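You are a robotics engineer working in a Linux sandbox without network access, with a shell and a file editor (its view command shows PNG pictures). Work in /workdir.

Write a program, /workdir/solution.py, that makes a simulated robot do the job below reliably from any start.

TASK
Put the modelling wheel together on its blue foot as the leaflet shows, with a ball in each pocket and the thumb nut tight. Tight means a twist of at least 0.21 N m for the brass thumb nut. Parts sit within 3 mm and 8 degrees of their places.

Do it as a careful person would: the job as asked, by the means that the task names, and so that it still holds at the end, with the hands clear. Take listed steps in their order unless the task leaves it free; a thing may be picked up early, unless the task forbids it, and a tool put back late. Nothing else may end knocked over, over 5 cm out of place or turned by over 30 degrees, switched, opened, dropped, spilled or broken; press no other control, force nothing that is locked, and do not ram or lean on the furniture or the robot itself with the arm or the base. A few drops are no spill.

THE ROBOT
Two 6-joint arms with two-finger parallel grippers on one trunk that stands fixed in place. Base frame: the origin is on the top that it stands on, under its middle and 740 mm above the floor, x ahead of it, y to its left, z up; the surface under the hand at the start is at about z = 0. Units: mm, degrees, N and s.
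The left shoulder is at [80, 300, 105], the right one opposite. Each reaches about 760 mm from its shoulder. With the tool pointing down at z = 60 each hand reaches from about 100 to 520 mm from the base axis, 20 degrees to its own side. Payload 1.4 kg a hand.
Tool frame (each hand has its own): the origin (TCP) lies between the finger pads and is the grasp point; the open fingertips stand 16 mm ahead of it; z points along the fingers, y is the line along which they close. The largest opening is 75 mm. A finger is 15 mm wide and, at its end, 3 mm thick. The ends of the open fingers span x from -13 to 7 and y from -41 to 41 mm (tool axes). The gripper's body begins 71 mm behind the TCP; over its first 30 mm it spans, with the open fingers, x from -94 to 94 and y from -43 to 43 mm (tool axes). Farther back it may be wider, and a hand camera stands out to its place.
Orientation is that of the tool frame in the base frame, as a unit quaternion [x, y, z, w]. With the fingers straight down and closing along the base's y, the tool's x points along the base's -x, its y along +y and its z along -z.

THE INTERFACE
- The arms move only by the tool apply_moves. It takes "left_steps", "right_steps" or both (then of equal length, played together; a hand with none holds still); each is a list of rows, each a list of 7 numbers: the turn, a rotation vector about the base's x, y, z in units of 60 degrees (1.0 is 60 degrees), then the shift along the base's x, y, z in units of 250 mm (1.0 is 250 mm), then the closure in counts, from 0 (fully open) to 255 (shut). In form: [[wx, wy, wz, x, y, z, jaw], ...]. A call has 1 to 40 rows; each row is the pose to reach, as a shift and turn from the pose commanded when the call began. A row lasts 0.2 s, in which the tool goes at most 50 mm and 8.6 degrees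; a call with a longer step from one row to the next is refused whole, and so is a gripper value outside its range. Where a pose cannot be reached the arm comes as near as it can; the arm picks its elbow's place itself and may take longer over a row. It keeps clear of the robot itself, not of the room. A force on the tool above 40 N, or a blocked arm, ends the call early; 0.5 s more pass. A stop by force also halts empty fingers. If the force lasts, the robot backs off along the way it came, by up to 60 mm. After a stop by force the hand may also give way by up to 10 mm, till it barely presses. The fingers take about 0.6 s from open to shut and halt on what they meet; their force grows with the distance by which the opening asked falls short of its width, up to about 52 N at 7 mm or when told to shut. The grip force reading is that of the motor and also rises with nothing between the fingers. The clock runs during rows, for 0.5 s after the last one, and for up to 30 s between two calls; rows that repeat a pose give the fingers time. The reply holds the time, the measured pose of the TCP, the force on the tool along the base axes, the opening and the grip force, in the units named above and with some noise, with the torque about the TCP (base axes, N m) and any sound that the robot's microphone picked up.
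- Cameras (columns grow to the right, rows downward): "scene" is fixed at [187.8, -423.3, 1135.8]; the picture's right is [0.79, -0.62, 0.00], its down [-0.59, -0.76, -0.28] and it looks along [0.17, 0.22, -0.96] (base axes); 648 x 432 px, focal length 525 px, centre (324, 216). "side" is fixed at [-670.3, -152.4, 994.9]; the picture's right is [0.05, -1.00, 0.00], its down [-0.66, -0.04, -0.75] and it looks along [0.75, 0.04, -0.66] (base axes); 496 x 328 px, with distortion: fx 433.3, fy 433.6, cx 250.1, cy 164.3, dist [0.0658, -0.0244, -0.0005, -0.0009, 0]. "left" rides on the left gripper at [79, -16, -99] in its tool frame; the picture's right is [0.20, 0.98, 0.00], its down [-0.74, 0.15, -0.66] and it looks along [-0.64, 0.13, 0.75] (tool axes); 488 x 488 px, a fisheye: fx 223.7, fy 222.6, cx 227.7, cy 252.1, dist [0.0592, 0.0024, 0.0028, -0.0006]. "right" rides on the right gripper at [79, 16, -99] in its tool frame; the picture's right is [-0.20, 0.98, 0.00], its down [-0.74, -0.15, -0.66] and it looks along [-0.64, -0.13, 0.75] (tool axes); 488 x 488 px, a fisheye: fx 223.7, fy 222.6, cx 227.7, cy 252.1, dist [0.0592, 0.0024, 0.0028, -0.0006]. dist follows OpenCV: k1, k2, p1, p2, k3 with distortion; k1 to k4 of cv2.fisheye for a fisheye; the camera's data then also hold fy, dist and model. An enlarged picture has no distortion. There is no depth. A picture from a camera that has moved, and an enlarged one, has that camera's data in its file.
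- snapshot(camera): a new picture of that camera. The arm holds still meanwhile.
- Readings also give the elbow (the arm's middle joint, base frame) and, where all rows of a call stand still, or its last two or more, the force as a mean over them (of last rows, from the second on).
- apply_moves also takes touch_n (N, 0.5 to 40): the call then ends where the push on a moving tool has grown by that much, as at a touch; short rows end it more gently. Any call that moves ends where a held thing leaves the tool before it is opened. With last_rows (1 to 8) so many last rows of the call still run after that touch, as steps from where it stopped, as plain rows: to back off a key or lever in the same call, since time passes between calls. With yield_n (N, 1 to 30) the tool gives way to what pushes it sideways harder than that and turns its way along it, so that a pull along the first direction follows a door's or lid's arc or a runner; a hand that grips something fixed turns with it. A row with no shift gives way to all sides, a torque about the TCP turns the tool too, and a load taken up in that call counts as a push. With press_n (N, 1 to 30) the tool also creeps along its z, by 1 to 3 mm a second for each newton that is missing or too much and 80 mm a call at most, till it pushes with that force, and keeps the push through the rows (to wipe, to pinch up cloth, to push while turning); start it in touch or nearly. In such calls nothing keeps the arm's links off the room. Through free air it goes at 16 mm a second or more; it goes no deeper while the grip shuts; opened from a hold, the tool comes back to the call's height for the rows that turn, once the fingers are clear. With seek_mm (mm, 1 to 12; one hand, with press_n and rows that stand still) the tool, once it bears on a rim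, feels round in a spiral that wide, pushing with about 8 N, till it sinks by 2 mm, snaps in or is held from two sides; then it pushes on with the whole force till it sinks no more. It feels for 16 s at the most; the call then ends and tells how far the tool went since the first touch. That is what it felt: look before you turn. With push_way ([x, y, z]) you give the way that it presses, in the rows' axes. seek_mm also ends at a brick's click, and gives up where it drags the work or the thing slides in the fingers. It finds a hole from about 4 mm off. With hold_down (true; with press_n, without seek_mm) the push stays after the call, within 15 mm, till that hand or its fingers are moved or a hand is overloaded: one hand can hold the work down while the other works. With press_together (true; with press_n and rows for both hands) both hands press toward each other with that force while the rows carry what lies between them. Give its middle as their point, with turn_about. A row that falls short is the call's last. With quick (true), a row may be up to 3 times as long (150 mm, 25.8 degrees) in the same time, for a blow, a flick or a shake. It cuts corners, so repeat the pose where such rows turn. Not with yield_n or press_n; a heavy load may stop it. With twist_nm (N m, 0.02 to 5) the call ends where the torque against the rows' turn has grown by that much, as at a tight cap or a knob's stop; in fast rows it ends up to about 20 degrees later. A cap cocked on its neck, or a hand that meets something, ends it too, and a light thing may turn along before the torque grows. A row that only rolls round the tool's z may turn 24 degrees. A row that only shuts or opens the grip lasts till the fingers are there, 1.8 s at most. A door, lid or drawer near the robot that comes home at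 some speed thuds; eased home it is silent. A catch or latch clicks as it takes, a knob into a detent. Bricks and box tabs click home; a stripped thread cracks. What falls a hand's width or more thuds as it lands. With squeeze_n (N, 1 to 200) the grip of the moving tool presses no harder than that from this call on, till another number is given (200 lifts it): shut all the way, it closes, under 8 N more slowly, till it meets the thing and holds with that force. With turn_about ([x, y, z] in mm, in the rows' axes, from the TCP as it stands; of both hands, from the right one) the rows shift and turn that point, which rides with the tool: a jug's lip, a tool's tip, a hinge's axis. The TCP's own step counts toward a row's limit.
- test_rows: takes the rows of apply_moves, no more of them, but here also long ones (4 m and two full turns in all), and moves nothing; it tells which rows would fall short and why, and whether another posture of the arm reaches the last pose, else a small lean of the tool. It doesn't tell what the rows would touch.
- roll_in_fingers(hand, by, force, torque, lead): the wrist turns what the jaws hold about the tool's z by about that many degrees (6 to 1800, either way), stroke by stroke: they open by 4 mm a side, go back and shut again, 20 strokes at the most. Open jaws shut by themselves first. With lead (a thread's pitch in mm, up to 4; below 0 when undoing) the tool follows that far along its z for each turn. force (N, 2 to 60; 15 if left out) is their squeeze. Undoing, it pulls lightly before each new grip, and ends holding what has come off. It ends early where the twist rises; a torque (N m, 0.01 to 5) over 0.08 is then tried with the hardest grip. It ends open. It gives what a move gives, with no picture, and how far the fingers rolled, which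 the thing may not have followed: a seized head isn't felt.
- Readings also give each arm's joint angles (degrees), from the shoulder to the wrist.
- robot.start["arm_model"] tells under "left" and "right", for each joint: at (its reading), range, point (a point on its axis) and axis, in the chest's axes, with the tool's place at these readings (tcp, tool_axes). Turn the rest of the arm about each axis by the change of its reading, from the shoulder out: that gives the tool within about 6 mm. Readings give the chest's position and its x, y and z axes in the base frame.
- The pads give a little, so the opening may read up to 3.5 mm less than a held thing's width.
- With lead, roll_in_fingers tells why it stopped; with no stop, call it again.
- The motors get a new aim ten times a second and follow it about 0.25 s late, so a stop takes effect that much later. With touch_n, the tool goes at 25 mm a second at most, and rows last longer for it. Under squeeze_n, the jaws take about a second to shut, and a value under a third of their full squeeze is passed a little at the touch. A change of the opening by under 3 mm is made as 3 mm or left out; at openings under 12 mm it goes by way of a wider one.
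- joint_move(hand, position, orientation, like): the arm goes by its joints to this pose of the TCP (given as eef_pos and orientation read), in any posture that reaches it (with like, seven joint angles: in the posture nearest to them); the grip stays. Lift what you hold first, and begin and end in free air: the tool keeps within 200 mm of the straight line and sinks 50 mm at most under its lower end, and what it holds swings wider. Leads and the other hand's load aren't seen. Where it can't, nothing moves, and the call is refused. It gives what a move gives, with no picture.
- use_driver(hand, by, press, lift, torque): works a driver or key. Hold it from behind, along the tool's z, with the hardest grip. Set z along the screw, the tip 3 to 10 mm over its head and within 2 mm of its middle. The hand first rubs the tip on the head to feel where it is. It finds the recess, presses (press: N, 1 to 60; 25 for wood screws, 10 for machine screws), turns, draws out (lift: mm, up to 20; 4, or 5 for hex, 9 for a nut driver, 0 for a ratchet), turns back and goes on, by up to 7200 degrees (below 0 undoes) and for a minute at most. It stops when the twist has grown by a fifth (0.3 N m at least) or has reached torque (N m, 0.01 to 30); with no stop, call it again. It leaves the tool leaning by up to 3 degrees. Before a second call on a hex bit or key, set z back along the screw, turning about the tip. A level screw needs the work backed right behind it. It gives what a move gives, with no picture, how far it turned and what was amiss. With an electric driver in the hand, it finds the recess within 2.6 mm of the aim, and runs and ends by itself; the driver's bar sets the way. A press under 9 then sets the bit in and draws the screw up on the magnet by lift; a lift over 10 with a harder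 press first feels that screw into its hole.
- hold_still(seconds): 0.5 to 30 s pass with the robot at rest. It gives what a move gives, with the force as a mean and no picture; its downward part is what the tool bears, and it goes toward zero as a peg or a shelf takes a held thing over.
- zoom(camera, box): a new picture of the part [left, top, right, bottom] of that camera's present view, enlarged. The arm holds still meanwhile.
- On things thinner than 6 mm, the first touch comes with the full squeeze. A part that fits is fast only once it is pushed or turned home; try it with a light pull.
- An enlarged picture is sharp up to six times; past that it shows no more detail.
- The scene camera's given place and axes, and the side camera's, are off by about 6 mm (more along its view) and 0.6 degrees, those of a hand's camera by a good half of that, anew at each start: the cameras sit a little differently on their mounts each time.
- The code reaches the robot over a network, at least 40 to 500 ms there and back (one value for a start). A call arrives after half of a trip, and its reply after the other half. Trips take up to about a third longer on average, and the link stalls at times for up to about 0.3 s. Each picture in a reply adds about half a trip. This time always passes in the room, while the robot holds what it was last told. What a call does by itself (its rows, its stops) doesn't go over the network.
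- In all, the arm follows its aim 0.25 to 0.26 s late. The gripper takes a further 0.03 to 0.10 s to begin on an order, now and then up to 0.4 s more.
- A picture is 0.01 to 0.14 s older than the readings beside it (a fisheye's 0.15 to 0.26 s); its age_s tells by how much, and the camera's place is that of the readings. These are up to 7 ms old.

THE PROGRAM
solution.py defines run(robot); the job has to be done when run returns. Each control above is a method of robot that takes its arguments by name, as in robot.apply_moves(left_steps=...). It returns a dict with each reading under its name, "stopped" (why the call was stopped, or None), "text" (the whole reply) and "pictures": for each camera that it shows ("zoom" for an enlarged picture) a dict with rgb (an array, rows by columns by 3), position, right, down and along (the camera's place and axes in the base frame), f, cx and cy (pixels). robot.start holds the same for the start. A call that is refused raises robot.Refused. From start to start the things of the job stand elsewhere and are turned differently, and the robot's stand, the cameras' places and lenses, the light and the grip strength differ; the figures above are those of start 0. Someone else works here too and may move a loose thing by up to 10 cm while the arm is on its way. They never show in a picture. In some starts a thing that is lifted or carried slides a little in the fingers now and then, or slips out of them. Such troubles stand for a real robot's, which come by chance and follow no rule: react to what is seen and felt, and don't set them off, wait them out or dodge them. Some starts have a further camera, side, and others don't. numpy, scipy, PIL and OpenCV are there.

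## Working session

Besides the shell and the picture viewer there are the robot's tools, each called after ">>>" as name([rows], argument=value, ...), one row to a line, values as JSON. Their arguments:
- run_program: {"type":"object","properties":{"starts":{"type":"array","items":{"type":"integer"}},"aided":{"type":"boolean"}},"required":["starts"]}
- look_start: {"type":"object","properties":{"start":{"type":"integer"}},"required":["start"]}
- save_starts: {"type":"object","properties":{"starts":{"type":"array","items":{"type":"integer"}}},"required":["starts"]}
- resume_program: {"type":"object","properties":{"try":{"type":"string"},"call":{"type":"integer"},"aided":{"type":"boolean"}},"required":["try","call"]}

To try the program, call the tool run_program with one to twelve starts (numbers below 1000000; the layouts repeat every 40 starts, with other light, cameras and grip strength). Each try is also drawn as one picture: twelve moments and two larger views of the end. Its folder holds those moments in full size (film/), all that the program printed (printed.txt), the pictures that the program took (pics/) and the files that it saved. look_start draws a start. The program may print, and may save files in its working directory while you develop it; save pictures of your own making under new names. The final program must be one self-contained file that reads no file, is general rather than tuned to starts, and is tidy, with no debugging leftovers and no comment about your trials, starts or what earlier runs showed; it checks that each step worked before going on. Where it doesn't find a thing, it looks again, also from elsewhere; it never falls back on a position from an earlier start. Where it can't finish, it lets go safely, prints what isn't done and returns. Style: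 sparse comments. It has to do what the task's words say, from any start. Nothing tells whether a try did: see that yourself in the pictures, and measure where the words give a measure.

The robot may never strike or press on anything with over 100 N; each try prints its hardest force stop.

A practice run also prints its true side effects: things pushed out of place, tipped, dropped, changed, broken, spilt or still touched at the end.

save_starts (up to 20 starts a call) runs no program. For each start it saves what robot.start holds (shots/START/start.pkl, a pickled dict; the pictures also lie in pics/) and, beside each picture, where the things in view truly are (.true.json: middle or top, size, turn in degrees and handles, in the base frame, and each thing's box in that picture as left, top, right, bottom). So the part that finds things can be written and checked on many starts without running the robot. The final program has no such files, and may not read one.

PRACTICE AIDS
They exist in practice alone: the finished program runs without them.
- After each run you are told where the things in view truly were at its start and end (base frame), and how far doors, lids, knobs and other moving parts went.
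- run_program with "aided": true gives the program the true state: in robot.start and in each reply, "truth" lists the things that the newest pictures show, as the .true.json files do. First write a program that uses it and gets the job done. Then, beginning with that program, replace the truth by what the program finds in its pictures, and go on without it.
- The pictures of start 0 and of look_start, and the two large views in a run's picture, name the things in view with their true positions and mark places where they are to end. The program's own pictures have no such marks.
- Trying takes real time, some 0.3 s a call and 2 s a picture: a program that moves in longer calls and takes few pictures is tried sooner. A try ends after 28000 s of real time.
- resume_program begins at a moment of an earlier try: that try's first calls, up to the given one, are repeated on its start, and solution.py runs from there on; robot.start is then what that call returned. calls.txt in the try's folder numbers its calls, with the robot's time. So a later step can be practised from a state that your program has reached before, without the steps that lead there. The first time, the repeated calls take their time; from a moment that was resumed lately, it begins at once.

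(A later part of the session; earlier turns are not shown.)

```bash
cd /workdir && cat src/c_arm.py src/d_world.py
```

```text
# ---------------------------------------------------------------- cameras, arms and their calibration

class Link:
    """Calls to the robot, and its latest readings."""

    def __init__(self, robot):
        self.robot, self.last = robot, dict(robot.start)

    def call(self, name, **arguments):
        try:
            reply = getattr(self.robot, name)(**arguments)
        except self.robot.Refused as refusal:
            raise Trouble(f"{name} was refused: {refusal}") from None
        self.last.update(reply)
        return reply


def twists(T):
    """Columns: unit motions along and about a frame's axes, as shift at the origin and turn."""
    R = T[:3, :3]
    return np.block([[R, np.cross(T[:3, 3], R.T).T], [np.zeros((3, 3)), R]])


class Camera:
    """A fixed camera; x is its estimated offset from the given pose."""
    sigma = np.r_[6, 6, 10, np.radians([0.6, 0.6, 0.6])]
    mean = np.zeros(6)
    q = None

    def __init__(self, link, name):
        self.link, self.name, self.x = link, name, self.mean.copy()
        self.lens = link.robot.start["pictures"][name]

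    def eye(self, q=None):
        return camera_pose(self.lens) @ small(self.x)

    def motions(self, q):
        """How the camera moves with x, and how it moves by chance."""
        return twists(self.eye()), np.zeros((6, 1))

    def frame(self, points, q=None):
        """The points' pixels in the camera's plain picture, and which of them lie within it."""
        Y = apply(inv(self.eye(q)), points)
        uv = lens_pixels(self.lens, Y[:, :2] / np.maximum(Y[:, 2:], 1))
        ahead = Y[:, 2] > np.maximum(0.5 * np.hypot(Y[:, 0], Y[:, 1]), 10)
        return uv, ahead & np.all((uv > 0) & (uv < self.lens["rgb"].shape[1::-1]), axis=1)

    def would_show(self, points, covers, q=None):
        C = self.eye(q)
        blank = View(np.zeros((500, 500, 1), np.uint8), 120, (250, 250), C, [apply(inv(C), hull) for hull in covers])
        return blank.shows(points) & self.frame(points, q)[1]

    def view(self, points, covers=()):
        """An enlarged picture of the points; covers are the hulls of what stands in the way."""
        uv, inside = self.frame(points)
        uv = uv[inside]
        if len(uv) < 3 or np.ptp(uv, axis=0).min() < 12:
            raise Trouble(f"the {self.name} camera does not see the place")
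        box = [float(v) for v in (*uv.min(0), *uv.max(0))]
        pic = self.link.call("zoom", camera=self.name, box=box)["pictures"]["zoom"]
        C = self.eye()
        return View(pic["rgb"], pic["f"], (pic["cx"], pic["cy"]), C, [apply(inv(C), hull) for hull in covers])


LINK_WEIGHT = np.array([0, 1.2, 1.0, 0.47, 0.4, 0.7]) * 9.81e-3
LINK_MIDDLE = np.array([[0, 0, 0], [0, 0, 132], [122, 0, 54], [0, 0, -55], [0, 0, -5], [-10, 0, -70]], float)


def joint_axes(F):
    F = np.array(F[:6])
    return F[:, :3, 3], np.einsum("ijk,ik->ij", F[:, :3, :3], AXES)


def gravity(hand, q):
    F = frames(hand, q)
    origins, axes = joint_axes(F)
    middles = np.array([apply(T, c) for T, c in zip(F, LINK_MIDDLE)])
    moments = np.einsum("ij,ijk->ik", np.triu(np.tile(LINK_WEIGHT, (6, 1))), middles - origins[:, None])
    return axes[:, 1] * moments[:, 0] - axes[:, 0] * moments[:, 1]


def finger_points():
    points = []
    for z in (16, 12, 8, 3, -3, -10, -18, -27, -38, -50, -62):
        far, thick = -5.5 - 0.97 * (16 - z), np.interp(-z, [-16, 12, 62], [3, 8, 28])
        for x in np.linspace(far, 6.5, 1 + int((6.5 - far) / (4 + (16 - z) / 8))):
            points += [(x, 0, z), (x, thick, z)]
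    return np.array(points)


FINGER_POINTS = finger_points()


class Arm(Camera):
    """An arm and its camera. q is the joints as read; x tells how the true pose differs from that:
    shift and turn of the base, joint offsets, sag per N m, and shift and turn of the tool."""
    sigma = np.r_[12, 12, 6, np.radians([0.5, 0.7, 0.7, 0.5, 1, 1, 3.5, 1.5, 1.5, 0.001, 0.03, 0.07, 0.25, 1, 0.5]),
                  1.5, 1.5, 1.5, np.radians([0.6, 0.6, 1.5])]
    mean = np.radians(np.r_[0, 0, 0, 0, -0.7, np.zeros(8), 0.03, 0.12, 0.3, 1.8, np.zeros(7)])

    def __init__(self, link, name):
        super().__init__(link, name)
        self.mount, self.jaw, self.held, self.grip = camera_mount(name), 0, None, None

    def read(self, what):
        return np.array(self.link.last[f"{self.name}_{what}"], float)

    @property
    def q(self):
        return ik(self.name, read_pose(self.link.last, self.name))

    @property
    def opening(self):
        return float(self.read("opening"))

    @property
    def tool(self):
        return self.frames(self.q)[-1]

    def base(self):
        return pose(MOUNT[self.name]) @ small(self.x) @ pose(-MOUNT[self.name])

    def bend(self, q):
        return self.x[6:12] + self.x[12:18] * gravity(self.name, q)

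    def frames(self, q):
        F = self.base() @ np.array(frames(self.name, q + self.bend(q)))
        F[-1] = F[-1] @ small(self.x[18:])
        return F

    def joints(self, T):
        """The joint readings at which the tool truly has this pose; they may be out of range."""
        bent = ik(self.name, inv(self.base()) @ T @ inv(small(self.x[18:])))
        return bent - self.bend(bent - self.x[6:12])

    def eye(self, q=None):
        return self.frames(self.q if q is None else q)[-1] @ self.mount

    def motions(self, q):
        F = self.frames(q)
        origins, axes = joint_axes(F)
        J = np.hstack([np.cross(origins, axes), axes]).T
        by_x = np.hstack([twists(pose(MOUNT[self.name])), J, J * gravity(self.name, q), twists(F[-1])])
        return by_x, J * np.radians([0.12, 0.08, 0.08, 0.12, 0.2, 0.2])

    def capsules(self, F):
        shoulder, elbow, wrist = F[1:4, :3, 3]
        crook, motor = apply(F[2], [45, 0, 62]), apply(F[3], [62, 0, -74])
        lens = apply(F[-1] @ self.mount, [0, 0, -9])
        body, stalk, *palm = apply(F[-1], [[-44, 0, -112], [-10, 0, -125], [-72, -28, -80], [-72, 28, -80],
                                           [-12, -28, -80], [-12, 28, -80]])
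        return [(F[0, :3, 3], shoulder, 46), (shoulder, elbow, 36), (elbow, crook, 50), (crook, wrist, 38),
                (wrist, motor, 38), (wrist, body, 38), (*palm[:2], 22), (*palm[2:], 22), (stalk, lens, 9),
                (lens, lens, 17)]

    def hand_points(self, opening, load=None):
        """Points on the fingers, and on a load given as (shape, pose), in the tool's frame."""
        points = [(FINGER_POINTS + [0, opening / 2, 0]) * [1, side, 1] for side in (1, -1)]
        if load:
            shape, grip = load
            points += shape.hulls(grip) + [apply(grip, spread(shape.radius, 10))]
        return np.vstack(points)

    def load(self):
        return self.held and (self.held.shape, self.grip)

    def covers(self, T, with_load=True):
        hulls = [apply(T, hull) for hull in hand_hulls(self.opening)]
        return hulls + (self.held.shape.hulls(T @ self.grip, 1) if self.held and with_load else [])

    def play(self, poses, **options):
        """Send poses, as read, as rows relative to the first; tells whether a touch or twist ended the move."""
        for i in range(0, len(poses) - 1, 40):
            A = poses[i]
            rows = [np.r_[np.degrees(rotvec(T[:3, :3] @ A[:3, :3].T)) / 60, (T[:3, 3] - A[:3, 3]) / 250,
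                          self.jaw].tolist() for T in poses[i + 1:i + 41]]
            stopped = self.link.call("apply_moves", **{self.name + "_steps": rows}, **options)["stopped"]
            if stopped and ("left the tool" in stopped or not {"touch_n", "twist_nm"} & set(options)):
                raise Trouble(stopped)
            if stopped:
                return True
        return False

    def follow(self, poses, rest=1, **options):
        """Move through true tool poses."""
        poses = [self.tool, *poses] + [poses[-1]] * rest
        return self.play([fk(self.name, self.joints(T)) for T in poses], **options)

    def line(self, goal, pace=12.0, **options):
        T = self.tool
        mm, degrees = apart(T, goal)
        n = 1 + int(max(mm / pace, degrees / 5))
        return self.follow([between(T, goal, (k + 1) / n) for k in range(n)], **options)

    def shift(self, d, pace=12.0, **options):
        return self.line(shifted(self.tool, d), pace, **options)

    def settle(self, goal, within=0.5, tries=3):
        for _ in range(tries):
            off = (goal[:3, 3] - self.tool[:3, 3]) * [1, 1, 0.7]
            if norm(off) < within and apart(self.tool, goal)[1] < 0.7:
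                return
            self.line(goal, 6)

    def open(self, width):
        self.jaw = int(np.clip(round((75 - width) / 0.294), 0, 255))
        self.play([np.eye(4)] * 3)

    def shut(self, squeeze=200):
        self.jaw = 255
        self.play([np.eye(4)] * 4, squeeze_n=squeeze)

    def find_fingers(self):
        """Learn from the fingertips' outline where the camera truly sits on the hand."""
        self.open(46)
        w, sigma = self.opening / 2 + 22, [4, 4, 4, 0.4, 0.4, 0.4]
        view = self.view(apply(self.tool, [[14, -w, 26], [14, w, 26], [-6, 0, -30]]))
        view.C = nominal = camera_mount(self.name)
        shape = finger_shape(self.opening, nominal[1, 3])
        rough = search(view, shape, [pose(nominal[:3, 2] * d) for d in range(-12, 13, 4)],
                       spread(13, 0.8) @ nominal[:3, :3].T, sigma, 6)
        fits = [refine(view, shape, fit.T, sigma, pose(), 1.0, rising=True) for fit in rough]
        fit = max(fits, key=lambda f: f.quality, default=None)
        if fit and fit.quality > 0.7:
            self.mount = inv(fit.T) @ nominal
            return True
        return False


class Mark:
    """A place where a thing was seen at rest."""
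    mean = np.zeros(6)

    def __init__(self, T, sigma):
        self.guess, self.sigma, self.x = T, np.r_[sigma[:3], np.radians(sigma[3:])], np.zeros(6)

    @property
    def T(self):
        return pose(self.guess[:3, 3] + self.x[:3], rot(self.x[3:]) @ self.guess[:3, :3])


class Sighting:
    def __init__(self, camera, view, fit, radius, mark):
        self.camera, self.q, self.mark = camera, camera.q, mark
        self.relative, self.info = inv(view.C) @ fit.T, fit.info
        depth = np.r_[(fit.p - view.eye) * 0.12 / radius, 0, 0, 0]
        self.noise = np.outer(depth, depth) + np.diag(np.square([0.2] * 3 + [0.15 / radius] * 2 + [0.05]))

    @property
    def T(self):
        return self.camera.eye(self.q) @ self.relative


def adjust(sightings):
    """Least squares over all sightings, for the errors of arms and cameras and the places of the marks."""
    blocks = list(dict.fromkeys(block for s in sightings for block in (s.camera, s.mark)))
    index = {b: np.arange(end - len(b.x), end) for b, end in zip(blocks, np.cumsum([len(b.x) for b in blocks]))}
    tie = np.concatenate([b.sigma for b in blocks]) ** -2.0
    terms = []
    for s in sightings:
        by_x, by_chance = (twists(pose(-s.T[:3, 3])) @ J for J in s.camera.motions(s.q))
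        W = s.info @ np.linalg.inv(np.eye(6) + (by_chance @ by_chance.T + s.noise) @ s.info)
        terms.append((s, np.hstack([by_x, -np.eye(6)]), W, np.r_[index[s.camera], index[s.mark]]))
    for _ in range(10):
        H, g = np.diag(tie), tie * np.concatenate([b.mean - b.x for b in blocks])
        for s, J, W, i in terms:
            seen, mark = s.T, s.mark.T
            r = np.r_[mark[:3, 3] - seen[:3, 3], rotvec(mark[:3, :3] @ seen[:3, :3].T)]
            JW = J.T @ W / (1 + r @ W @ r / 16)
            H[np.ix_(i, i)] += JW @ J
            g[i] += JW @ r
        step = np.linalg.solve(H, g)
        for b in blocks:
            b.x = b.x + step[index[b]]
        if step @ g < 0.3:
            break


# ---------------------------------------------------------------- finding things by colour and shape

class Paint:
    """A thing's colour as ranges of red/green, blue/green and green, where it shows and where it must end."""

    def __init__(self, ranges, inside, outside, spins=(0,), lighter=9.0):
        self.ranges, self.inside, self.outside = np.array(ranges), np.vstack(inside), outside
        self.spins, self.lighter = spins, lighter

    def matches(self, rgb):
        r, g, b = np.moveaxis(rgb + 4, -1, 0)
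        return np.all([(v > low) & (v < high) for v, (low, high) in zip((r / g, b / g, g), self.ranges)], 0)

    def goes_on(self, own, around):
        """The share of the surroundings that has this colour too and is not much lighter."""
        dark = around[..., 1] < self.lighter * np.median(own[..., 1], -1, keepdims=True)
        return np.mean(self.matches(around) & dark, -1)


BRASS = [(0.97, 2.6), (0, 0.52), (18, 300)]
PALE = [(0.85, 1.22), (0.74, 1.12), (95, 300)]
PAINTS = {
    "foot": Paint([(0.3, 0.9), (1.02, 2), (18, 230)], [ring(72, 12, 24)], ring(50, 22)),
    "cage": Paint(BRASS, [ring(27, 7), ring(56, 7)], ring(75, 7)),
    "plate": Paint(PALE, [ring(35, 8), ring(58, 8)], ring(84, 8)),
    "top": Paint([(1.08, 1.7), (0.34, 0.64), (75, 250)], [ring(55, 12), ring(80, 12)], ring(108, 12)),
    "nut": Paint(BRASS, [ring(6, 12), ring(11, 12)], ring(24, 6)),
    "collar": Paint([(0.7, 1.3), (0.78, 1.4), (0, 100)], [ring(4, 9), ring(10, 9)], ring(23, 4), lighter=1.3),
    "ball": Paint([(0.88, 1.32), (0.7, 1.15), (50, 300)], [ring(2, 12), ring(4, 12)], ring(18, 10), lighter=0),
    "board": Paint([(0.75, 1.25), (0.8, 1.35), (30, 150)], [ring(50, 14), ring(100, 14), np.multiply(BOARD, 0.88)],
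                   np.vstack([np.linspace(a, b, 5) for a, b, _ in outline(BOARD, 0)]) * 1.16, range(0, 90, 6)),
    "leaflet": Paint(PALE, [np.linspace([-190, y, z], [190, y, z], 9) for y, z in ((-88, 16), (-50, 88))],
                     np.vstack([np.linspace([-190, -118, 0], [190, -118, 0], 4), [[-235, -88, 16], [235, -88, 16]] * 2]),
                     range(-180, 1, 6)),
}
SMALL = ("ball", "collar", "nut")


def glints(view, p):
    """Where the picture has small white spots, much brighter than their surroundings."""
    size = 4 * int(np.clip(3.5 * view.density(p), 1, 30)) + 1
    if ("glints", size) not in view.cache:
        pale = view.img.min(2)
        around = cv2.morphologyEx(view.img[..., 1], cv2.MORPH_OPEN, np.ones((size, size), np.uint8))
        bright = pale > np.clip(1.3 * around + 35, 135, 0.5 * around + 140)
        view.cache["glints", size] = np.float32(bright & (pale > 0.72 * view.img.max(2)))
    return view.cache["glints", size]


def silhouette(view, shape, T):
    """Pixels inside a small thing's outline, and in a band round it."""
    middle = apply(T, UP * shape.height / 2)
    rim = middle + ring(10, 0, 24) @ swing(UP, view.eye - middle).T if shape.sphere else shape.hulls(T)[0]
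    centre, rays = view.px(middle), ring(1, 0, 32)[:, :2]
    sides = ConvexHull(view.px(rim) - centre).equations
    edge = rays / np.max(rays @ sides[:, :2].T / -sides[:, 2], axis=1, keepdims=True)
    bands = [np.vstack([centre + k * edge for k in ks]) for ks in (np.sqrt(np.linspace(0.02, 0.75, 12)), (1.25, 1.45))]
    return [uv[sample(view.free, uv) > 0.5] for uv in bands]


def belief(view, thing, fit):
    """How well a fit looks like the thing, from 0 to 1."""
    shape, paint = thing.shape, PAINTS[thing.kind]
    if thing.kind not in SMALL:
        hidden = shape.hides(paint.inside, apply(inv(fit.T), view.eye))
        colours = view.colours(apply(fit.T, paint.inside[~hidden]))
        return fit.quality * min(fit.seen / 0.12, 1) * (paint.matches(colours).sum() >= 0.3 * len(colours))
    inside, outside = silhouette(view, shape, fit.T)
    if len(inside) < 80 or len(outside) < 10:
        return 0.0
    own, around = sample(view.img, inside), sample(view.img, outside)
    if not shape.sphere:
        colour = min(paint.matches(own).mean() / 0.7, 1) * (1 - paint.goes_on(own, around))
        return (fit.quality + min(fit.sharpness / 0.6, 1)) / 2 * colour
    grey = paint.matches(own).mean()
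    if view.density(fit.p) > 3:
        dark, light = np.percentile(own[:, 1], [10, 90]) + 8
        return np.minimum([fit.quality + 0.2, grey / 0.2, (light / dark - 1) / 1.5], 1).prod()
    glint = sample(glints(view, fit.p), inside).mean()
    plain = np.mean(np.abs(np.log((around[:, 1] + 8) / (np.median(around[:, 1]) + 8))) < 0.35)
    return np.minimum([fit.quality + 0.3, grey / 0.55, glint / 0.04, plain / 0.7], 1).prod()


def read_pockets(view, T):
    """For each pocket of the cage at T: 1 with a ball, 0 where the race's dark track shows through, -1 if unseen."""
    eye, spindle, states = apply(inv(T), view.eye), stack(["cage"], []), []
    for centre in POCKETS:
        arc = np.array([turn("z", a) @ unit(centre) for a in np.linspace(-14, 14, 36)])
        P = np.multiply.outer([[40.8, 43.2], [47.2, 44.8]], arc)
        through = P + (eye - P) * 7 / eye[2]
        seen = (np.linalg.norm((through - centre)[..., :2], axis=-1) < 8.5) & view.shows(apply(T, P))
        seen &= ~spindle.hides(through.reshape(-1, 3) + UP * SEAT["cage"], eye + UP * SEAT["cage"]).reshape(seen.shape)
        grey = sample(view.img, view.px(apply(T, P[:, :, seen.all((0, 1))]))).mean(-1) + 5
        track = grey[:, 0].min(0) > 1.12 * grey[:, 1].max(0) + 2 * np.ptp(grey[:, 1], axis=0)
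        states.append(int(track.mean() < 0.45) if len(track) >= 12 else -1)
    return np.array(states)


def tilted(shape, p, heading, tilt):
    """A disc resting on its rim at the height of p, with its top turned toward the heading."""
    R = turn("z", heading) @ turn("y", tilt)
    middle = p + UP * (shape.radius * np.sin(np.radians(tilt)) + shape.height / 2 * R[2, 2])
    return pose(middle - R[:, 2] * shape.height / 2, R)


def tilt_of(T):
    return angle(T[:3, 2], UP)


def upright(T, z):
    return pose([T[0, 3], T[1, 3], z], swing(T[:3, 2], UP) @ T[:3, :3])


def examine(view, thing, floors, span, thorough=True, may_lean=True):
    """Belief in, and fit of, a thing near its rough pose: lying flat or, where that fits badly, tilted."""
    shape = thing.shape
    spins = {"cage": range(-30, 30, 6), "leaflet": range(-6, 7, 2),
             "board": [a + b for a in range(0, 360, 90) for b in range(-4, 5, 2)]}.get(thing.kind, [0])

    def best(poses, wobble):
        guesses = [T @ pose(R=turn("z", a)) for T in poses for a in spins]
        sigma = [span, span, 2 + wobble / 5, wobble, wobble, 8]
        fits = search(view, shape, guesses, spread(span, shape.grain), sigma, 4 if wobble < 1 else 8, thorough)[:8]
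        return max(((belief(view, thing, fit), fit) for fit in fits), key=lambda m: m[0] * m[1].seen ** 0.2,
                   default=(0.0, None))

    flat = best([upright(thing.T, z) for z in floors], 0.01 if shape.sphere else 0.7)
    if flat[0] > 0.85 or not may_lean or thing.kind not in ("cage", "plate", "collar", "nut"):
        return flat
    tilts = (25, 50, 70, 90) if thing.kind in SMALL else (13,)
    p = np.r_[thing.middle[:2], min(floors)]
    leaning = best([tilted(shape, p, a, t) for a in range(0, 360, 24) for t in tilts], 10)
    return leaning if leaning[0] > flat[0] + 0.06 else flat


def detect(view, kind, spots, most):
    """Things of a kind on or near the spots, as (belief, fit), best first."""
    shape, paint = SHAPES[kind], PAINTS[kind]
    spots = spots[view.shows(spots)] if kind in SMALL else spots
    if len(spots) == 0:
        return []

    def score(spin):
        inner, outer = (view.px(spots[:, None] + P @ turn("z", spin).T) for P in (paint.inside, paint.outside))
        own = sample(view.img, inner)
        hit = sample(glints(view, spots.mean(0)), inner) if shape.sphere else paint.matches(own)
        same = np.maximum(paint.goes_on(own, sample(view.img, outer)), 0.6 - 0.6 * sample(view.free, outer).mean(1))
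        return (hit * sample(view.free, inner)).mean(1) - same

    scores = np.array([score(spin) for spin in paint.spins])
    found = []
    for _ in range(most):
        a, i = np.unravel_index(scores.argmax(), scores.shape)
        if scores[a, i] < 0.15:
            break
        scores[:, np.linalg.norm(spots - spots[i], axis=1) < min(shape.radius + 6, 80)] = 0
        guess = Thing(kind, pose(spots[i], turn("z", paint.spins[a])))
        found.append(examine(view, guess, [spots[i, 2]], 7 + shape.radius / 6, False))
    whole = 0.8 if kind in SMALL else 0.3
    return sorted((m for m in found if m[0] > 0.45 and m[1].seen > whole), key=lambda m: -m[0])


# ---------------------------------------------------------------- what stands on the table

class Thing:
    def __init__(self, kind, T, finder=None):
        self.kind, self.shape, self.T, self.finder, self.mark = kind, SHAPES[kind], T, finder, None

    @property
    def p(self):
        return self.T[:3, 3]

    @property
    def middle(self):
        return apply(self.T, UP * self.shape.height / 2)

    def room(self, P, r=0.0, steep=1.0):
        return self.shape.room(apply(inv(self.T), P), r, steep)


POST = [(np.zeros(3), 35 * UP, 58), (35 * UP, 85 * UP, 46), (70 * UP, np.array([-240.0, 0, 780]), 28)]


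def capsule_room(P, r, capsules):
    gaps = []
    for a, b, radius in capsules:
        t = np.clip((P - a) @ (b - a) / ((b - a) @ (b - a) + 1e-9), 0, 1)
        gaps.append(np.linalg.norm(P - a - t[..., None] * (b - a), axis=-1) - radius - r)
    return np.min(gaps, 0)


def beads(capsules):
    """Capsules as rows of balls: their middles and radii."""
    return np.vstack([np.linspace(a, b, 6) for a, b, _ in capsules]), np.repeat([c[2] for c in capsules], 6)


class World:
    """The things that have been found and are not in a hand."""

    def __init__(self):
        self.things, self.wall = [], None

    def all(self, kind):
        return [thing for thing in self.things if thing.kind == kind]

    def one(self, kind):
        return next(iter(self.all(kind)), None)

    def floor(self, P, kind):
        """Height of what a thing of this kind would lie on at the points."""
        P = np.asarray(P, float)
        z = np.zeros(P.shape[:-1])
        for thing in self.things:
            Q = apply(inv(thing.T), P)
            if thing.kind == "board" and kind not in ("foot", "board", "leaflet"):
                z = np.maximum(z, 14 * np.all(np.abs(Q[..., :2]) - 3 < BOARD[2][:2], -1))
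            for r, _, top, *_ in thing.shape.solids if kind in SMALL else ():
                z = np.maximum(z, (thing.p[2] + top) * (r > 50) * (np.linalg.norm(Q[..., :2], axis=-1) < r))
        return z

    def open_table(self, P):
        free = capsule_room(P, 0, POST[:1] + [(p, p, 42) for p in MOUNT.values()]) > 0
        for leaflet in self.all("leaflet"):
            free &= (leaflet.room(P + UP) > 0) & (apply(inv(leaflet.T), P)[:, 1] < 80)
        return free

    def spots(self, kind, centre, span):
        """Places round the centre where a thing of this kind could lie."""
        P = centre * np.array([1, 1, 0]) + spread(span, np.clip(SHAPES[kind].radius / 5, 2.5, 16))
        P[:, 2] = self.floor(P, kind)
        return P[self.open_table(P)]
```

```bash
cd /workdir && cat src/e_rig.py src/f_plan.py
```

```text
# ---------------------------------------------------------------- moving and looking

CLEAR = 16.0
BENCH = np.array([330.0, -40.0, 0.0])


def folded(arm, heading, reach=200, lean=8):
    """Joints of an arm that is drawn in, above everything on the table."""
    return ik(arm.name, pose(MOUNT[arm.name] + turn("z", heading) @ [reach, 0, 150 + lean], tool_axes(heading, lean)))


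def within_limits(q):
    return np.clip(q, LIMITS[:, 0] + 0.02, LIMITS[:, 1] - 0.02)


def capsule_hull(a, b, r):
    ball = np.vstack([ring(1.05, 0, 8), ring(0.75, 0.75, 8), ring(0.75, -0.75, 8)]) * (r + 8)
    return np.vstack([a + ball, b + ball])


def mileage(arm, qs, mm_per_degree):
    tools = [fk(arm.name, q) for q in qs]
    steps = [apart(A, B) for A, B in zip(tools, tools[1:])]
    return np.cumsum([0] + [max(mm, degrees * mm_per_degree, 1e-3) for mm, degrees in steps])


def along(qs, at, where):
    return np.column_stack([np.interp(where, at, joint) for joint in np.transpose(qs)])


class Rig:
    """Both arms and all cameras, moving and looking among the things of the world."""

    def __init__(self, robot):
        self.link, self.world, self.sightings = Link(robot), World(), []
        self.arms = [Arm(self.link, hand) for hand in HANDS]
        self.cameras = [Camera(self.link, name) for name in ("scene", "side") if name in robot.start["pictures"]]
        self.known_arms, self.mirages, self.random = [], [], np.random.default_rng(0)

    def other(self, arm):
        return self.arms[arm is self.arms[0]]

    def room(self, arm, qs, opening, load=None, steep=1.0, alone=False):
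        """Room left in each posture (rows) to each obstacle (columns); alone, the other arm is only its base."""
        hand, other, P, own = arm.hand_points(opening, load), self.other(arm), [], []
        for q in qs:
            F = arm.frames(q)
            capsules = arm.capsules(F)
            middles, radii = beads(capsules[2:])
            P.append(np.vstack([middles, apply(F[-1], hand)]))
            r = np.r_[radii, np.zeros(len(hand))]
            own.append(capsule_room(P[-1][18:], r[18:], capsules[:2]).min() - 5)
        P = np.array(P)
        gaps = [steep * (P[..., 2] - r), capsule_room(P, r, POST) - 3,
                capsule_room(P[:, ::3], r[::3], other.capsules(other.frames(other.q))[:1 if alone else None]) - 15]
        gaps += [thing.room(P, r, steep) - 5 * (thing.kind == "leaflet") for thing in self.world.things]
        if self.world.wall:
            gaps.append(self.world.wall[1] - P @ self.world.wall[0] - r)
        return np.column_stack([own] + [gap.min(1) for gap in gaps])

    def detours(self, arm, start, goal):
        ends = [arm.frames(q)[-1] for q in (start, goal)]

        def raised(T, z):
            return within_limits(arm.joints(shifted(T, UP * max(z - T[2, 3], 0))))

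        yield []
        top = max(T[2, 3] for T in ends)
        for z in (top, top + 25, top + 55, 175):
            yield [raised(T, z) for T in ends]
        high = [raised(T, 150) for T in ends]
        drawn = [np.r_[q[0], folded(arm, 0)[1:5], q[5]] for q in (start, goal)]
        for vias in (drawn[:1], drawn[1:], drawn):
            yield vias
            yield [high[0], *vias, high[1]]
        for _ in range(40):
            first, second = (within_limits(q + self.random.normal(0, [0.2, 0.25, 0.2, 0.2, 0.1, 0.5])) for q in high)
            yield [first, second]
            yield [first, *drawn, second]

    def route(self, arm, goal):
        """Joint postures from here to the goal that keep clear, or near the ends no less clear than these."""
        start, opening = arm.q, arm.opening
        first, last = self.room(arm, [start, goal], opening, arm.load()) - 2
        least, best = 8.0, None
        for vias in self.detours(arm, start, goal):
            corners = [start, *vias, goal]
            at = mileage(arm, corners, 2)
            s = np.linspace(0, at[-1], 3 + int(at[-1] / 12))
            path = along(corners, at, s)
            needed = np.minimum(CLEAR, np.minimum(first + 0.12 * s[:, None], last + 0.12 * s[::-1, None]))
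            lack = np.max(needed - self.room(arm, path, opening, arm.load()))
            if lack <= 0:
                return path
            if lack < least:
                least, best = lack, path
        if best is None:
            raise Trouble(f"no free way for the {arm.name} arm")
        return best

    def go(self, arm, goal, opening=None):
        path = self.route(arm, goal)
        pace = 26 if arm.held else 36
        at = mileage(arm, path, pace / 7)
        n = int(at[-1] / pace) + 4
        speed = np.minimum(np.minimum(np.arange(1, n + 1), np.arange(n, 0, -1)), 3)
        qs = along(path, at, np.r_[0, np.cumsum(speed), speed.sum()] * at[-1] / speed.sum())
        arm.play([fk(arm.name, q) for q in qs])
        if apart(fk(arm.name, arm.q), fk(arm.name, goal))[0] > 15:
            raise Trouble(f"the {arm.name} arm did not arrive")
        if opening is not None and abs(opening - arm.opening) > 2:
            arm.open(opening)

    def covers(self, camera, but=None, q=None):
        """Hulls of what can hide things from a camera."""
        capsules, hulls = list(POST), []
        for arm in self.arms:
            if arm is camera:
                hulls += arm.covers(arm.frames(arm.q if q is None else q)[-1], arm.held is not but)
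            else:
                hulls += arm.covers(arm.tool)
                capsules += arm.capsules(arm.frames(arm.q))
        if camera in self.cameras:
            hulls += [capsule_hull(*capsule) for capsule in capsules]
        return hulls

    def park(self, arm):
        """Draw an arm in and turn it away from the bench, to where it hides least from the scene camera."""
        eye, bench = self.cameras[0].eye()[:3, 3], BENCH + spread(340, 40)
        rays = bench + np.linspace(0, 0.6, 16)[:, None, None] * (eye - bench)

        def cost(heading):
            q = folded(arm, heading)
            hidden = np.mean(capsule_room(rays, 10, arm.capsules(arm.frames(q))).min(0) < 0)
            tight = max(CLEAR - self.room(arm, [q], 75, arm.load()).min(), 0)
            return hidden + tight - min(abs(heading - bearing(arm.name, BENCH)), 110) / 600

        q = folded(arm, min(range(-120, 121, 20), key=cost))
        if np.abs(q - arm.q).max() > 0.1:
            self.go(arm, q)

    def note(self, camera, view, thing, fit, floors):
        """Take a fit into the calibration; gives the thing's pose as this picture has it."""
        floor = min(floors, key=lambda z: abs(z - fit.p[2]))
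        flat = tilt_of(fit.T) < 4 and abs(fit.p[2] - floor) < 5 or thing.kind in ("foot", "board", "leaflet")
        depth = 1.5 if thing.shape.sphere else 0.3
        fresh = Mark(upright(fit.T, floor), [99, 99, depth, 0.15, 0.15, 30]) if flat else Mark(fit.T, [99] * 6)
        sighting = Sighting(camera, view, fit, thing.shape.radius, thing.mark if flat and thing.mark else fresh)
        self.sightings.append(sighting)
        adjust(self.sightings)
        if apart(sighting.T, sighting.mark.T)[0] > (8 if camera in self.cameras else 4):
            sighting.mark = fresh
            adjust(self.sightings)
        thing.mark = sighting.mark
        for known in [thing, *self.world.things]:
            known.T = known.mark.T if known.mark else known.T
        view.C = camera.eye()
        if not flat:
            thing.mark = None
            return sighting.T
        wobble = 0.01 if thing.shape.sphere else 0.25
        return refine(view, thing.shape, sighting.T, [9, 9, depth + 0.5, wobble, wobble, 8],
                      upright(sighting.T, floor), 1.0).T

    def look(self, camera, thing, span=12):
        """Measure a thing anew; None if it is not where it was."""
        view = camera.view(np.vstack(thing.shape.hulls(thing.T, span + 10)), self.covers(camera))
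        floors = np.unique(self.world.floor(thing.middle + spread(20, 10), thing.kind).round())
        sure, fit = examine(view, thing, floors, span)
        return self.note(camera, view, thing, fit, floors) if sure > 0.6 else None

    def sees(self, camera, thing, q=None):
        """The share of a thing's edges that a camera would see."""
        edges = apply(thing.T, thing.shape.edges(apply(inv(thing.T), camera.eye(q)[:3, 3]))[0])
        return camera.would_show(edges, self.covers(camera, q=q), q).mean()

    def get_to_know(self, arm):
        """Calibrate an arm by looking at the wheel's foot from postures that differ widely."""
        if arm in self.known_arms:
            return
        foot, postures = self.world.one("foot"), []
        toward = bearing(arm.name, foot.p)
        for _ in range(300):
            heading, reach, z, spin, pitch = self.random.uniform([-40, 190, 135, -90, -5], [40, 400, 190, 90, 35])
            p = MOUNT[arm.name] + turn("z", toward + heading) @ [reach, 0, z]
            q = ik(arm.name, pose(p, tool_axes(toward + heading + spin, pitch)))
            if (slack(q).min() > 3 and arm.frame(foot.p + ring(115), q)[1].all() and self.sees(arm, foot, q) > 0.85
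                    and self.room(arm, [q], 75).min() > 28):
                postures.append(q)
        visited, fingers, seen = [], False, 0
        while postures and seen < 5 and len(visited) < 12:
            postures.sort(key=lambda q: min((norm((q - v) * [2, 2, 2, 2, 2, 1]) for v in visited),
                                            default=-norm(q[4:])))
            visited.append(postures.pop())
            self.go(arm, visited[-1])
            fingers = fingers or arm.find_fingers()
            view = arm.view(np.vstack(foot.shape.hulls(foot.T, 25 if seen else 55)), self.covers(arm))
            doubt = 1.5 if seen else 3.5
            guesses = [pose(foot.p + UP * z, rot(w)) for z in (-3 * doubt, 0, 3 * doubt)
                       for w in np.radians(spread(2 * doubt, doubt))]
            fits = search(view, foot.shape, guesses, spread(18 * doubt, 2.5), [60, 60, 20, 5, 5, 5], 6)
            if fits and belief(view, foot, fits[0]) > 0.7:
                self.note(arm, view, foot, fits[0], [0])
                seen += 1
        if seen < 3 or not fingers:
            raise Trouble(f"the {arm.name} arm could not be calibrated")
        self.known_arms.append(arm)

    def sweep(self, camera, wanted, centre, span, least=0.69):
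        """Search a region with one camera; wanted tells how many things of each kind should be known."""
        world = self.world
        for group, width in (([k for k in wanted if k not in SMALL], 900), ([k for k in wanted if k in SMALL], 185)):
            kinds = [kind for kind in group if len(world.all(kind)) < wanted[kind]]
            todo = centre * np.array([1, 1, 0]) + spread(span, 30)
            todo = todo[camera.would_show(todo, self.covers(camera)) & world.open_table(todo)]
            found = []
            while kinds and len(todo) > 2:
                first = todo[np.linalg.norm(todo - centre, axis=1).argmin()]
                aim = todo[np.linalg.norm(todo - first, axis=1) < width].mean(0)
                others = [hull for thing in world.things if thing.kind != "board" and width < 900
                          for hull in thing.shape.hulls(thing.T, 3) if camera.frame(hull)[1].any()]
                view = camera.view(aim + spread(width, width / 12), self.covers(camera) + others)
                done = view.shows(todo[:, None] + ring(30, 0, 4)).all(1)
                todo = todo[~done & (np.linalg.norm(todo - aim, axis=1) > width - 35)]
                for kind in kinds:
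                    for sure, fit in detect(view, kind, world.spots(kind, centre, span), 10 if kind == "ball" else 6):
                        refuted = sum(t.kind == kind and t.finder is camera and norm(t.p - fit.p) < 20
                                      for t in self.mirages)
                        found.append((sure - 0.12 * refuted, kind, view, fit))
            for sure, kind, view, fit in sorted(found, key=lambda m: -m[0]):
                thing = Thing(kind, fit.T, camera)
                crowded = any(t.kind != "board" and t.room(thing.middle) < 5 for t in world.things)
                if sure > least and not crowded and len(world.all(kind)) < wanted[kind]:
                    self.note(camera, view, thing, fit, [float(world.floor(thing.middle, kind))])
                    world.things.append(thing)
        return all(len(world.all(kind)) >= count for kind, count in wanted.items())

    def find(self, wanted, centre, span):
        """Search until the wanted things are known: with the fixed cameras, then with the arms placed otherwise."""
        if self.sweep(self.cameras[0], wanted, centre, span):
            return True
        for camera in self.cameras[1:]:
            for thing in self.world.things:
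                if thing.kind not in SMALL and camera.would_show(thing.p + ring(60), self.covers(camera)).all():
                    self.look(camera, thing, 35)
            if self.sweep(camera, wanted, centre, span):
                return True
        for offset in (0, -50, 50):
            for arm in sorted(self.arms, key=lambda arm: norm(centre - MOUNT[arm.name])):
                q = folded(arm, np.clip(bearing(arm.name, centre) + offset, -130, 130), 230, 20)
                if self.room(arm, [q], 75).min() < CLEAR or not self.world.wall:
                    continue
                if self.world.one("foot"):
                    self.get_to_know(arm)
                self.go(arm, q, 75)
                if any(self.sweep(camera, wanted, centre, span) for camera in (self.cameras[0], arm)):
                    return True
                self.park(arm)
        return any(self.sweep(camera, wanted, centre, span, 0.5) for camera in self.cameras)

    def review(self, thing):
        """Check with the scene camera that a thing has not been moved, and follow it if it has."""
        scene, world = self.cameras[0], self.world
        if self.sees(scene, thing) < 0.6 or self.look(scene, thing) is not None:
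            return
        if thing.kind == "foot":
            self.look(scene, thing, 120)
            return
        wanted = {thing.kind: len(world.all(thing.kind))}
        world.things.remove(thing)
        if not self.sweep(scene, wanted, thing.p, 140):
            world.things.append(thing)

    def find_wall(self, starts):
        """The leaflet stands with its back to the wall, which lies beyond where the arms have been."""
        leaflet = self.world.one("leaflet")
        normal = leaflet.T[:3, 1]
        bodies = [beads(arm.capsules(arm.frames(q))) for arm, q in zip(self.arms, starts)]
        self.world.wall = normal, max(leaflet.p @ normal + 100, *(np.max(P @ normal + r) + 5 for P, r in bodies))


# ---------------------------------------------------------------- choosing grasps

# width across the grip, and heights on the part that the fingertips stay above
GRIPS = {"cage": (32, [7]), "ball": (20, [0]), "plate": (40, [8.5]), "collar": (28, [0]), "nut": (30.6, [0.5]),
         "top": (26.6, [58, 72])}
PAD = np.array([1.0, 0.0, 11.0])
PITCHES = (0, 8, 16, 24, 32, 38, 44, 52, 60, 66, 72, 84, 96, 108, 120, 132)
SPINS = range(0, 360, 15)
HOVER, ABOVE = 50.0, SPINDLE_TOP + 11


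def grasp(kind, floor, spin, pitch):
    """The tool's pose in a part's frame, with the pads across its diameter."""
    R = tool_axes(spin, pitch)
    height = 10 if kind == "ball" else floor + 2.2 + 5 * abs(R[2, 2]) + 5.8 * abs(R[2, 0])
    return pose(height * UP - R @ PAD, R)


def lean_of(T):
    return angle(T[:3, 2], -UP)


def strain(q):
    """How awkward a posture is."""
    spare = slack(q)
    return np.inf if spare.min() < 1 else 3 * np.sum(np.maximum(1 - spare / 14, 0) ** 2) + q[4] ** 2 + q[5] ** 2 / 6


def settings(shape, grip, p, tilts=(0,)):
    """Tool poses, with their tilts, that rest a held part on p; it may be tilted about the line of the grip."""
    hinge = grip[1, :3]
    for tilt in tilts:
        a = np.radians(tilt)
        level = swing(hinge, hinge * [1, 1, 0]) if shape.sphere else np.eye(3)
        rise = shape.radius if shape.sphere else shape.radius * abs(np.sin(a)) + shape.height / 2 * np.cos(a)
        for spin in SPINS:
            R = turn("z", spin) @ level @ rot(hinge * a)
            yield pose(p + UP * rise - R[:, 2] * shape.height / 2, R) @ inv(grip), tilt


def carried(T, old, new):
    """T moved along with an axis that goes from the old pose to the new."""
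    return pose(new[:3, 3], swing(old[:3, 2], new[:3, 2])) @ pose(-old[:3, 3]) @ T


class Choice:
    def __init__(self, cost=np.inf, arm=None, T=None, opening=None, style=None):
        self.cost, self.arm, self.T, self.opening, self.style = cost, arm, T, opening, style

    def __bool__(self):
        return bool(self.cost < np.inf)

    def __lt__(self, other):
        return self.cost < other.cost


class Planner(Rig):
    """Chooses how to take a part so that it can be put on the wheel, or else put down within better reach."""

    def __init__(self, robot):
        super().__init__(robot)
        self.pockets, self.filled = POCKETS, np.zeros(6, bool)

    @property
    def wheel(self):
        return self.world.one("foot")

    @property
    def main(self):
        return min(self.arms, key=lambda arm: norm(MOUNT[arm.name] - self.wheel.p))

    def cheapest(self, choices, rise, later=lambda choice: 0):
        """The best of some tool poses, each of which is approached from rise mm above."""
        ranked, best = [], Choice()
        for choice in choices:
            if lean_of(choice.T) < 76:
                qs = [choice.arm.joints(shifted(choice.T, h * UP)) for h in (0, rise)]
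                choice.cost += max(strain(q) for q in qs) + ((lean_of(choice.T) - 6) / 30) ** 2
                ranked.append((choice, qs))
        for choice, qs in sorted(ranked, key=lambda pair: pair[0]):
            if not choice < best:
                break
            room = self.room(choice.arm, [*qs, 0.7 * qs[0] + 0.3 * qs[1]], choice.opening, steep=4,
                             alone=choice.arm is not self.main).min(0)
            choice.cost += 8 * np.sum(np.maximum(1 - room / 8, 0) ** 2) if room.min() > 0.5 else np.inf
            if choice < best:
                choice.cost += later(choice)
                best = min(best, choice)
        return best

    def onto_wheel(self, arm, kind, grip):
        shape, opening, seat = SHAPES[kind], GRIPS[kind][0] + 8, self.wheel.p + UP * SEAT[kind]
        if kind == "ball":
            away = unit(self.wheel.p - MOUNT[self.main.name]) / 44
            return min(self.cheapest([Choice(1 - self.pockets[i] @ away, arm, T, opening, i) for T, _ in
                                      settings(shape, grip, seat + self.pockets[i] + 5 * UP, range(-45, 46, 15))], 40)
                       for i in range(6) if not self.filled[i])
        if arm is not self.main:
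            return Choice()
        return self.cheapest([Choice(0, arm, T, opening) for T, _ in settings(shape, grip, seat)],
                             ABOVE - SEAT[kind])

    def free_spots(self, kind, near):
        """Bare places within easy reach of the main arm, the best first."""
        mount, radius = MOUNT[self.main.name], SHAPES[kind].radius
        P = mount + spread(430, 20)
        reach = np.linalg.norm(P - mount, axis=1)
        inward = (P - mount) @ self.world.wall[0] - radius
        room = np.min([capsule_room(P, 0, POST)] + [thing.room(P + UP * 4) for thing in self.world.things], 0) - radius
        cost = (np.linalg.norm(P - near, axis=1) + 2 * np.abs(reach - 300) + 8 * np.maximum(45 - room, 0)
                + 0.5 * np.linalg.norm(P - self.wheel.p, axis=1))
        cost[(room < 15) | (inward < 40) | (reach < 170 + radius / 2) | ~self.world.open_table(P)] = np.inf
        spots = []
        while cost.min() < np.inf and len(spots) < 8:
            spots.append(P[cost.argmin()])
            cost[np.linalg.norm(P - spots[-1], axis=1) < 70] = np.inf
        return spots

    def onto_table(self, arm, kind, grip, near):
        tilts = {"ball": range(-45, 46, 15)}.get(kind, range(-54, 55, 18) if kind in SMALL else (0,))
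        for p in self.free_spots(kind, near):
            choice = self.cheapest([Choice((kind != "ball") * (tilt / 24) ** 2, arm, T, GRIPS[kind][0] + 10, p)
                                    for T, tilt in settings(SHAPES[kind], grip, p, tilts)], 35)
            if choice:
                return choice
        return Choice()

    def needs_relay(self, arm, kind, grip, near):
        """Whether a part held so is better put down and taken anew, and the cost of the better way."""
        direct = self.onto_wheel(arm, kind, grip)
        cost = direct.cost + (kind != "ball") * (lean_of(inv(grip)) / 30) ** 2
        relay = 4 + self.onto_table(arm, kind, grip, near).cost if cost > 5 else np.inf
        return relay < cost or not direct, min(cost, relay)

    def plan(self, thing, whim=0.0):
        """The best grasp; whim adds chance, so that a grasp that failed is not simply repeated."""
        kind, (width, floors), known = thing.kind, GRIPS[thing.kind], {}

        def later(choice):
            arm, (floor, pitch) = choice.arm, (0, 0) if kind == "ball" else choice.style
            if (arm, floor, pitch) not in known:
                known[arm, floor, pitch] = self.needs_relay(arm, kind, inv(grasp(kind, floor, 0, pitch)), thing.p)[1]
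            return known[arm, floor, pitch]

        choices = [Choice(2.5 * (arm is not self.main) + (floor - floors[0]) / 30 + whim * self.random.random(), arm,
                          thing.T @ grasp(kind, floor, spin, pitch), width + spare, (floor, pitch))
                   for arm in self.arms if norm(MOUNT[arm.name] - thing.p) < 800 for floor in floors
                   for spin in SPINS for pitch in {*PITCHES, *np.negative(PITCHES)} for spare in (16, 9)]
        return self.cheapest(choices, HOVER, later)
```

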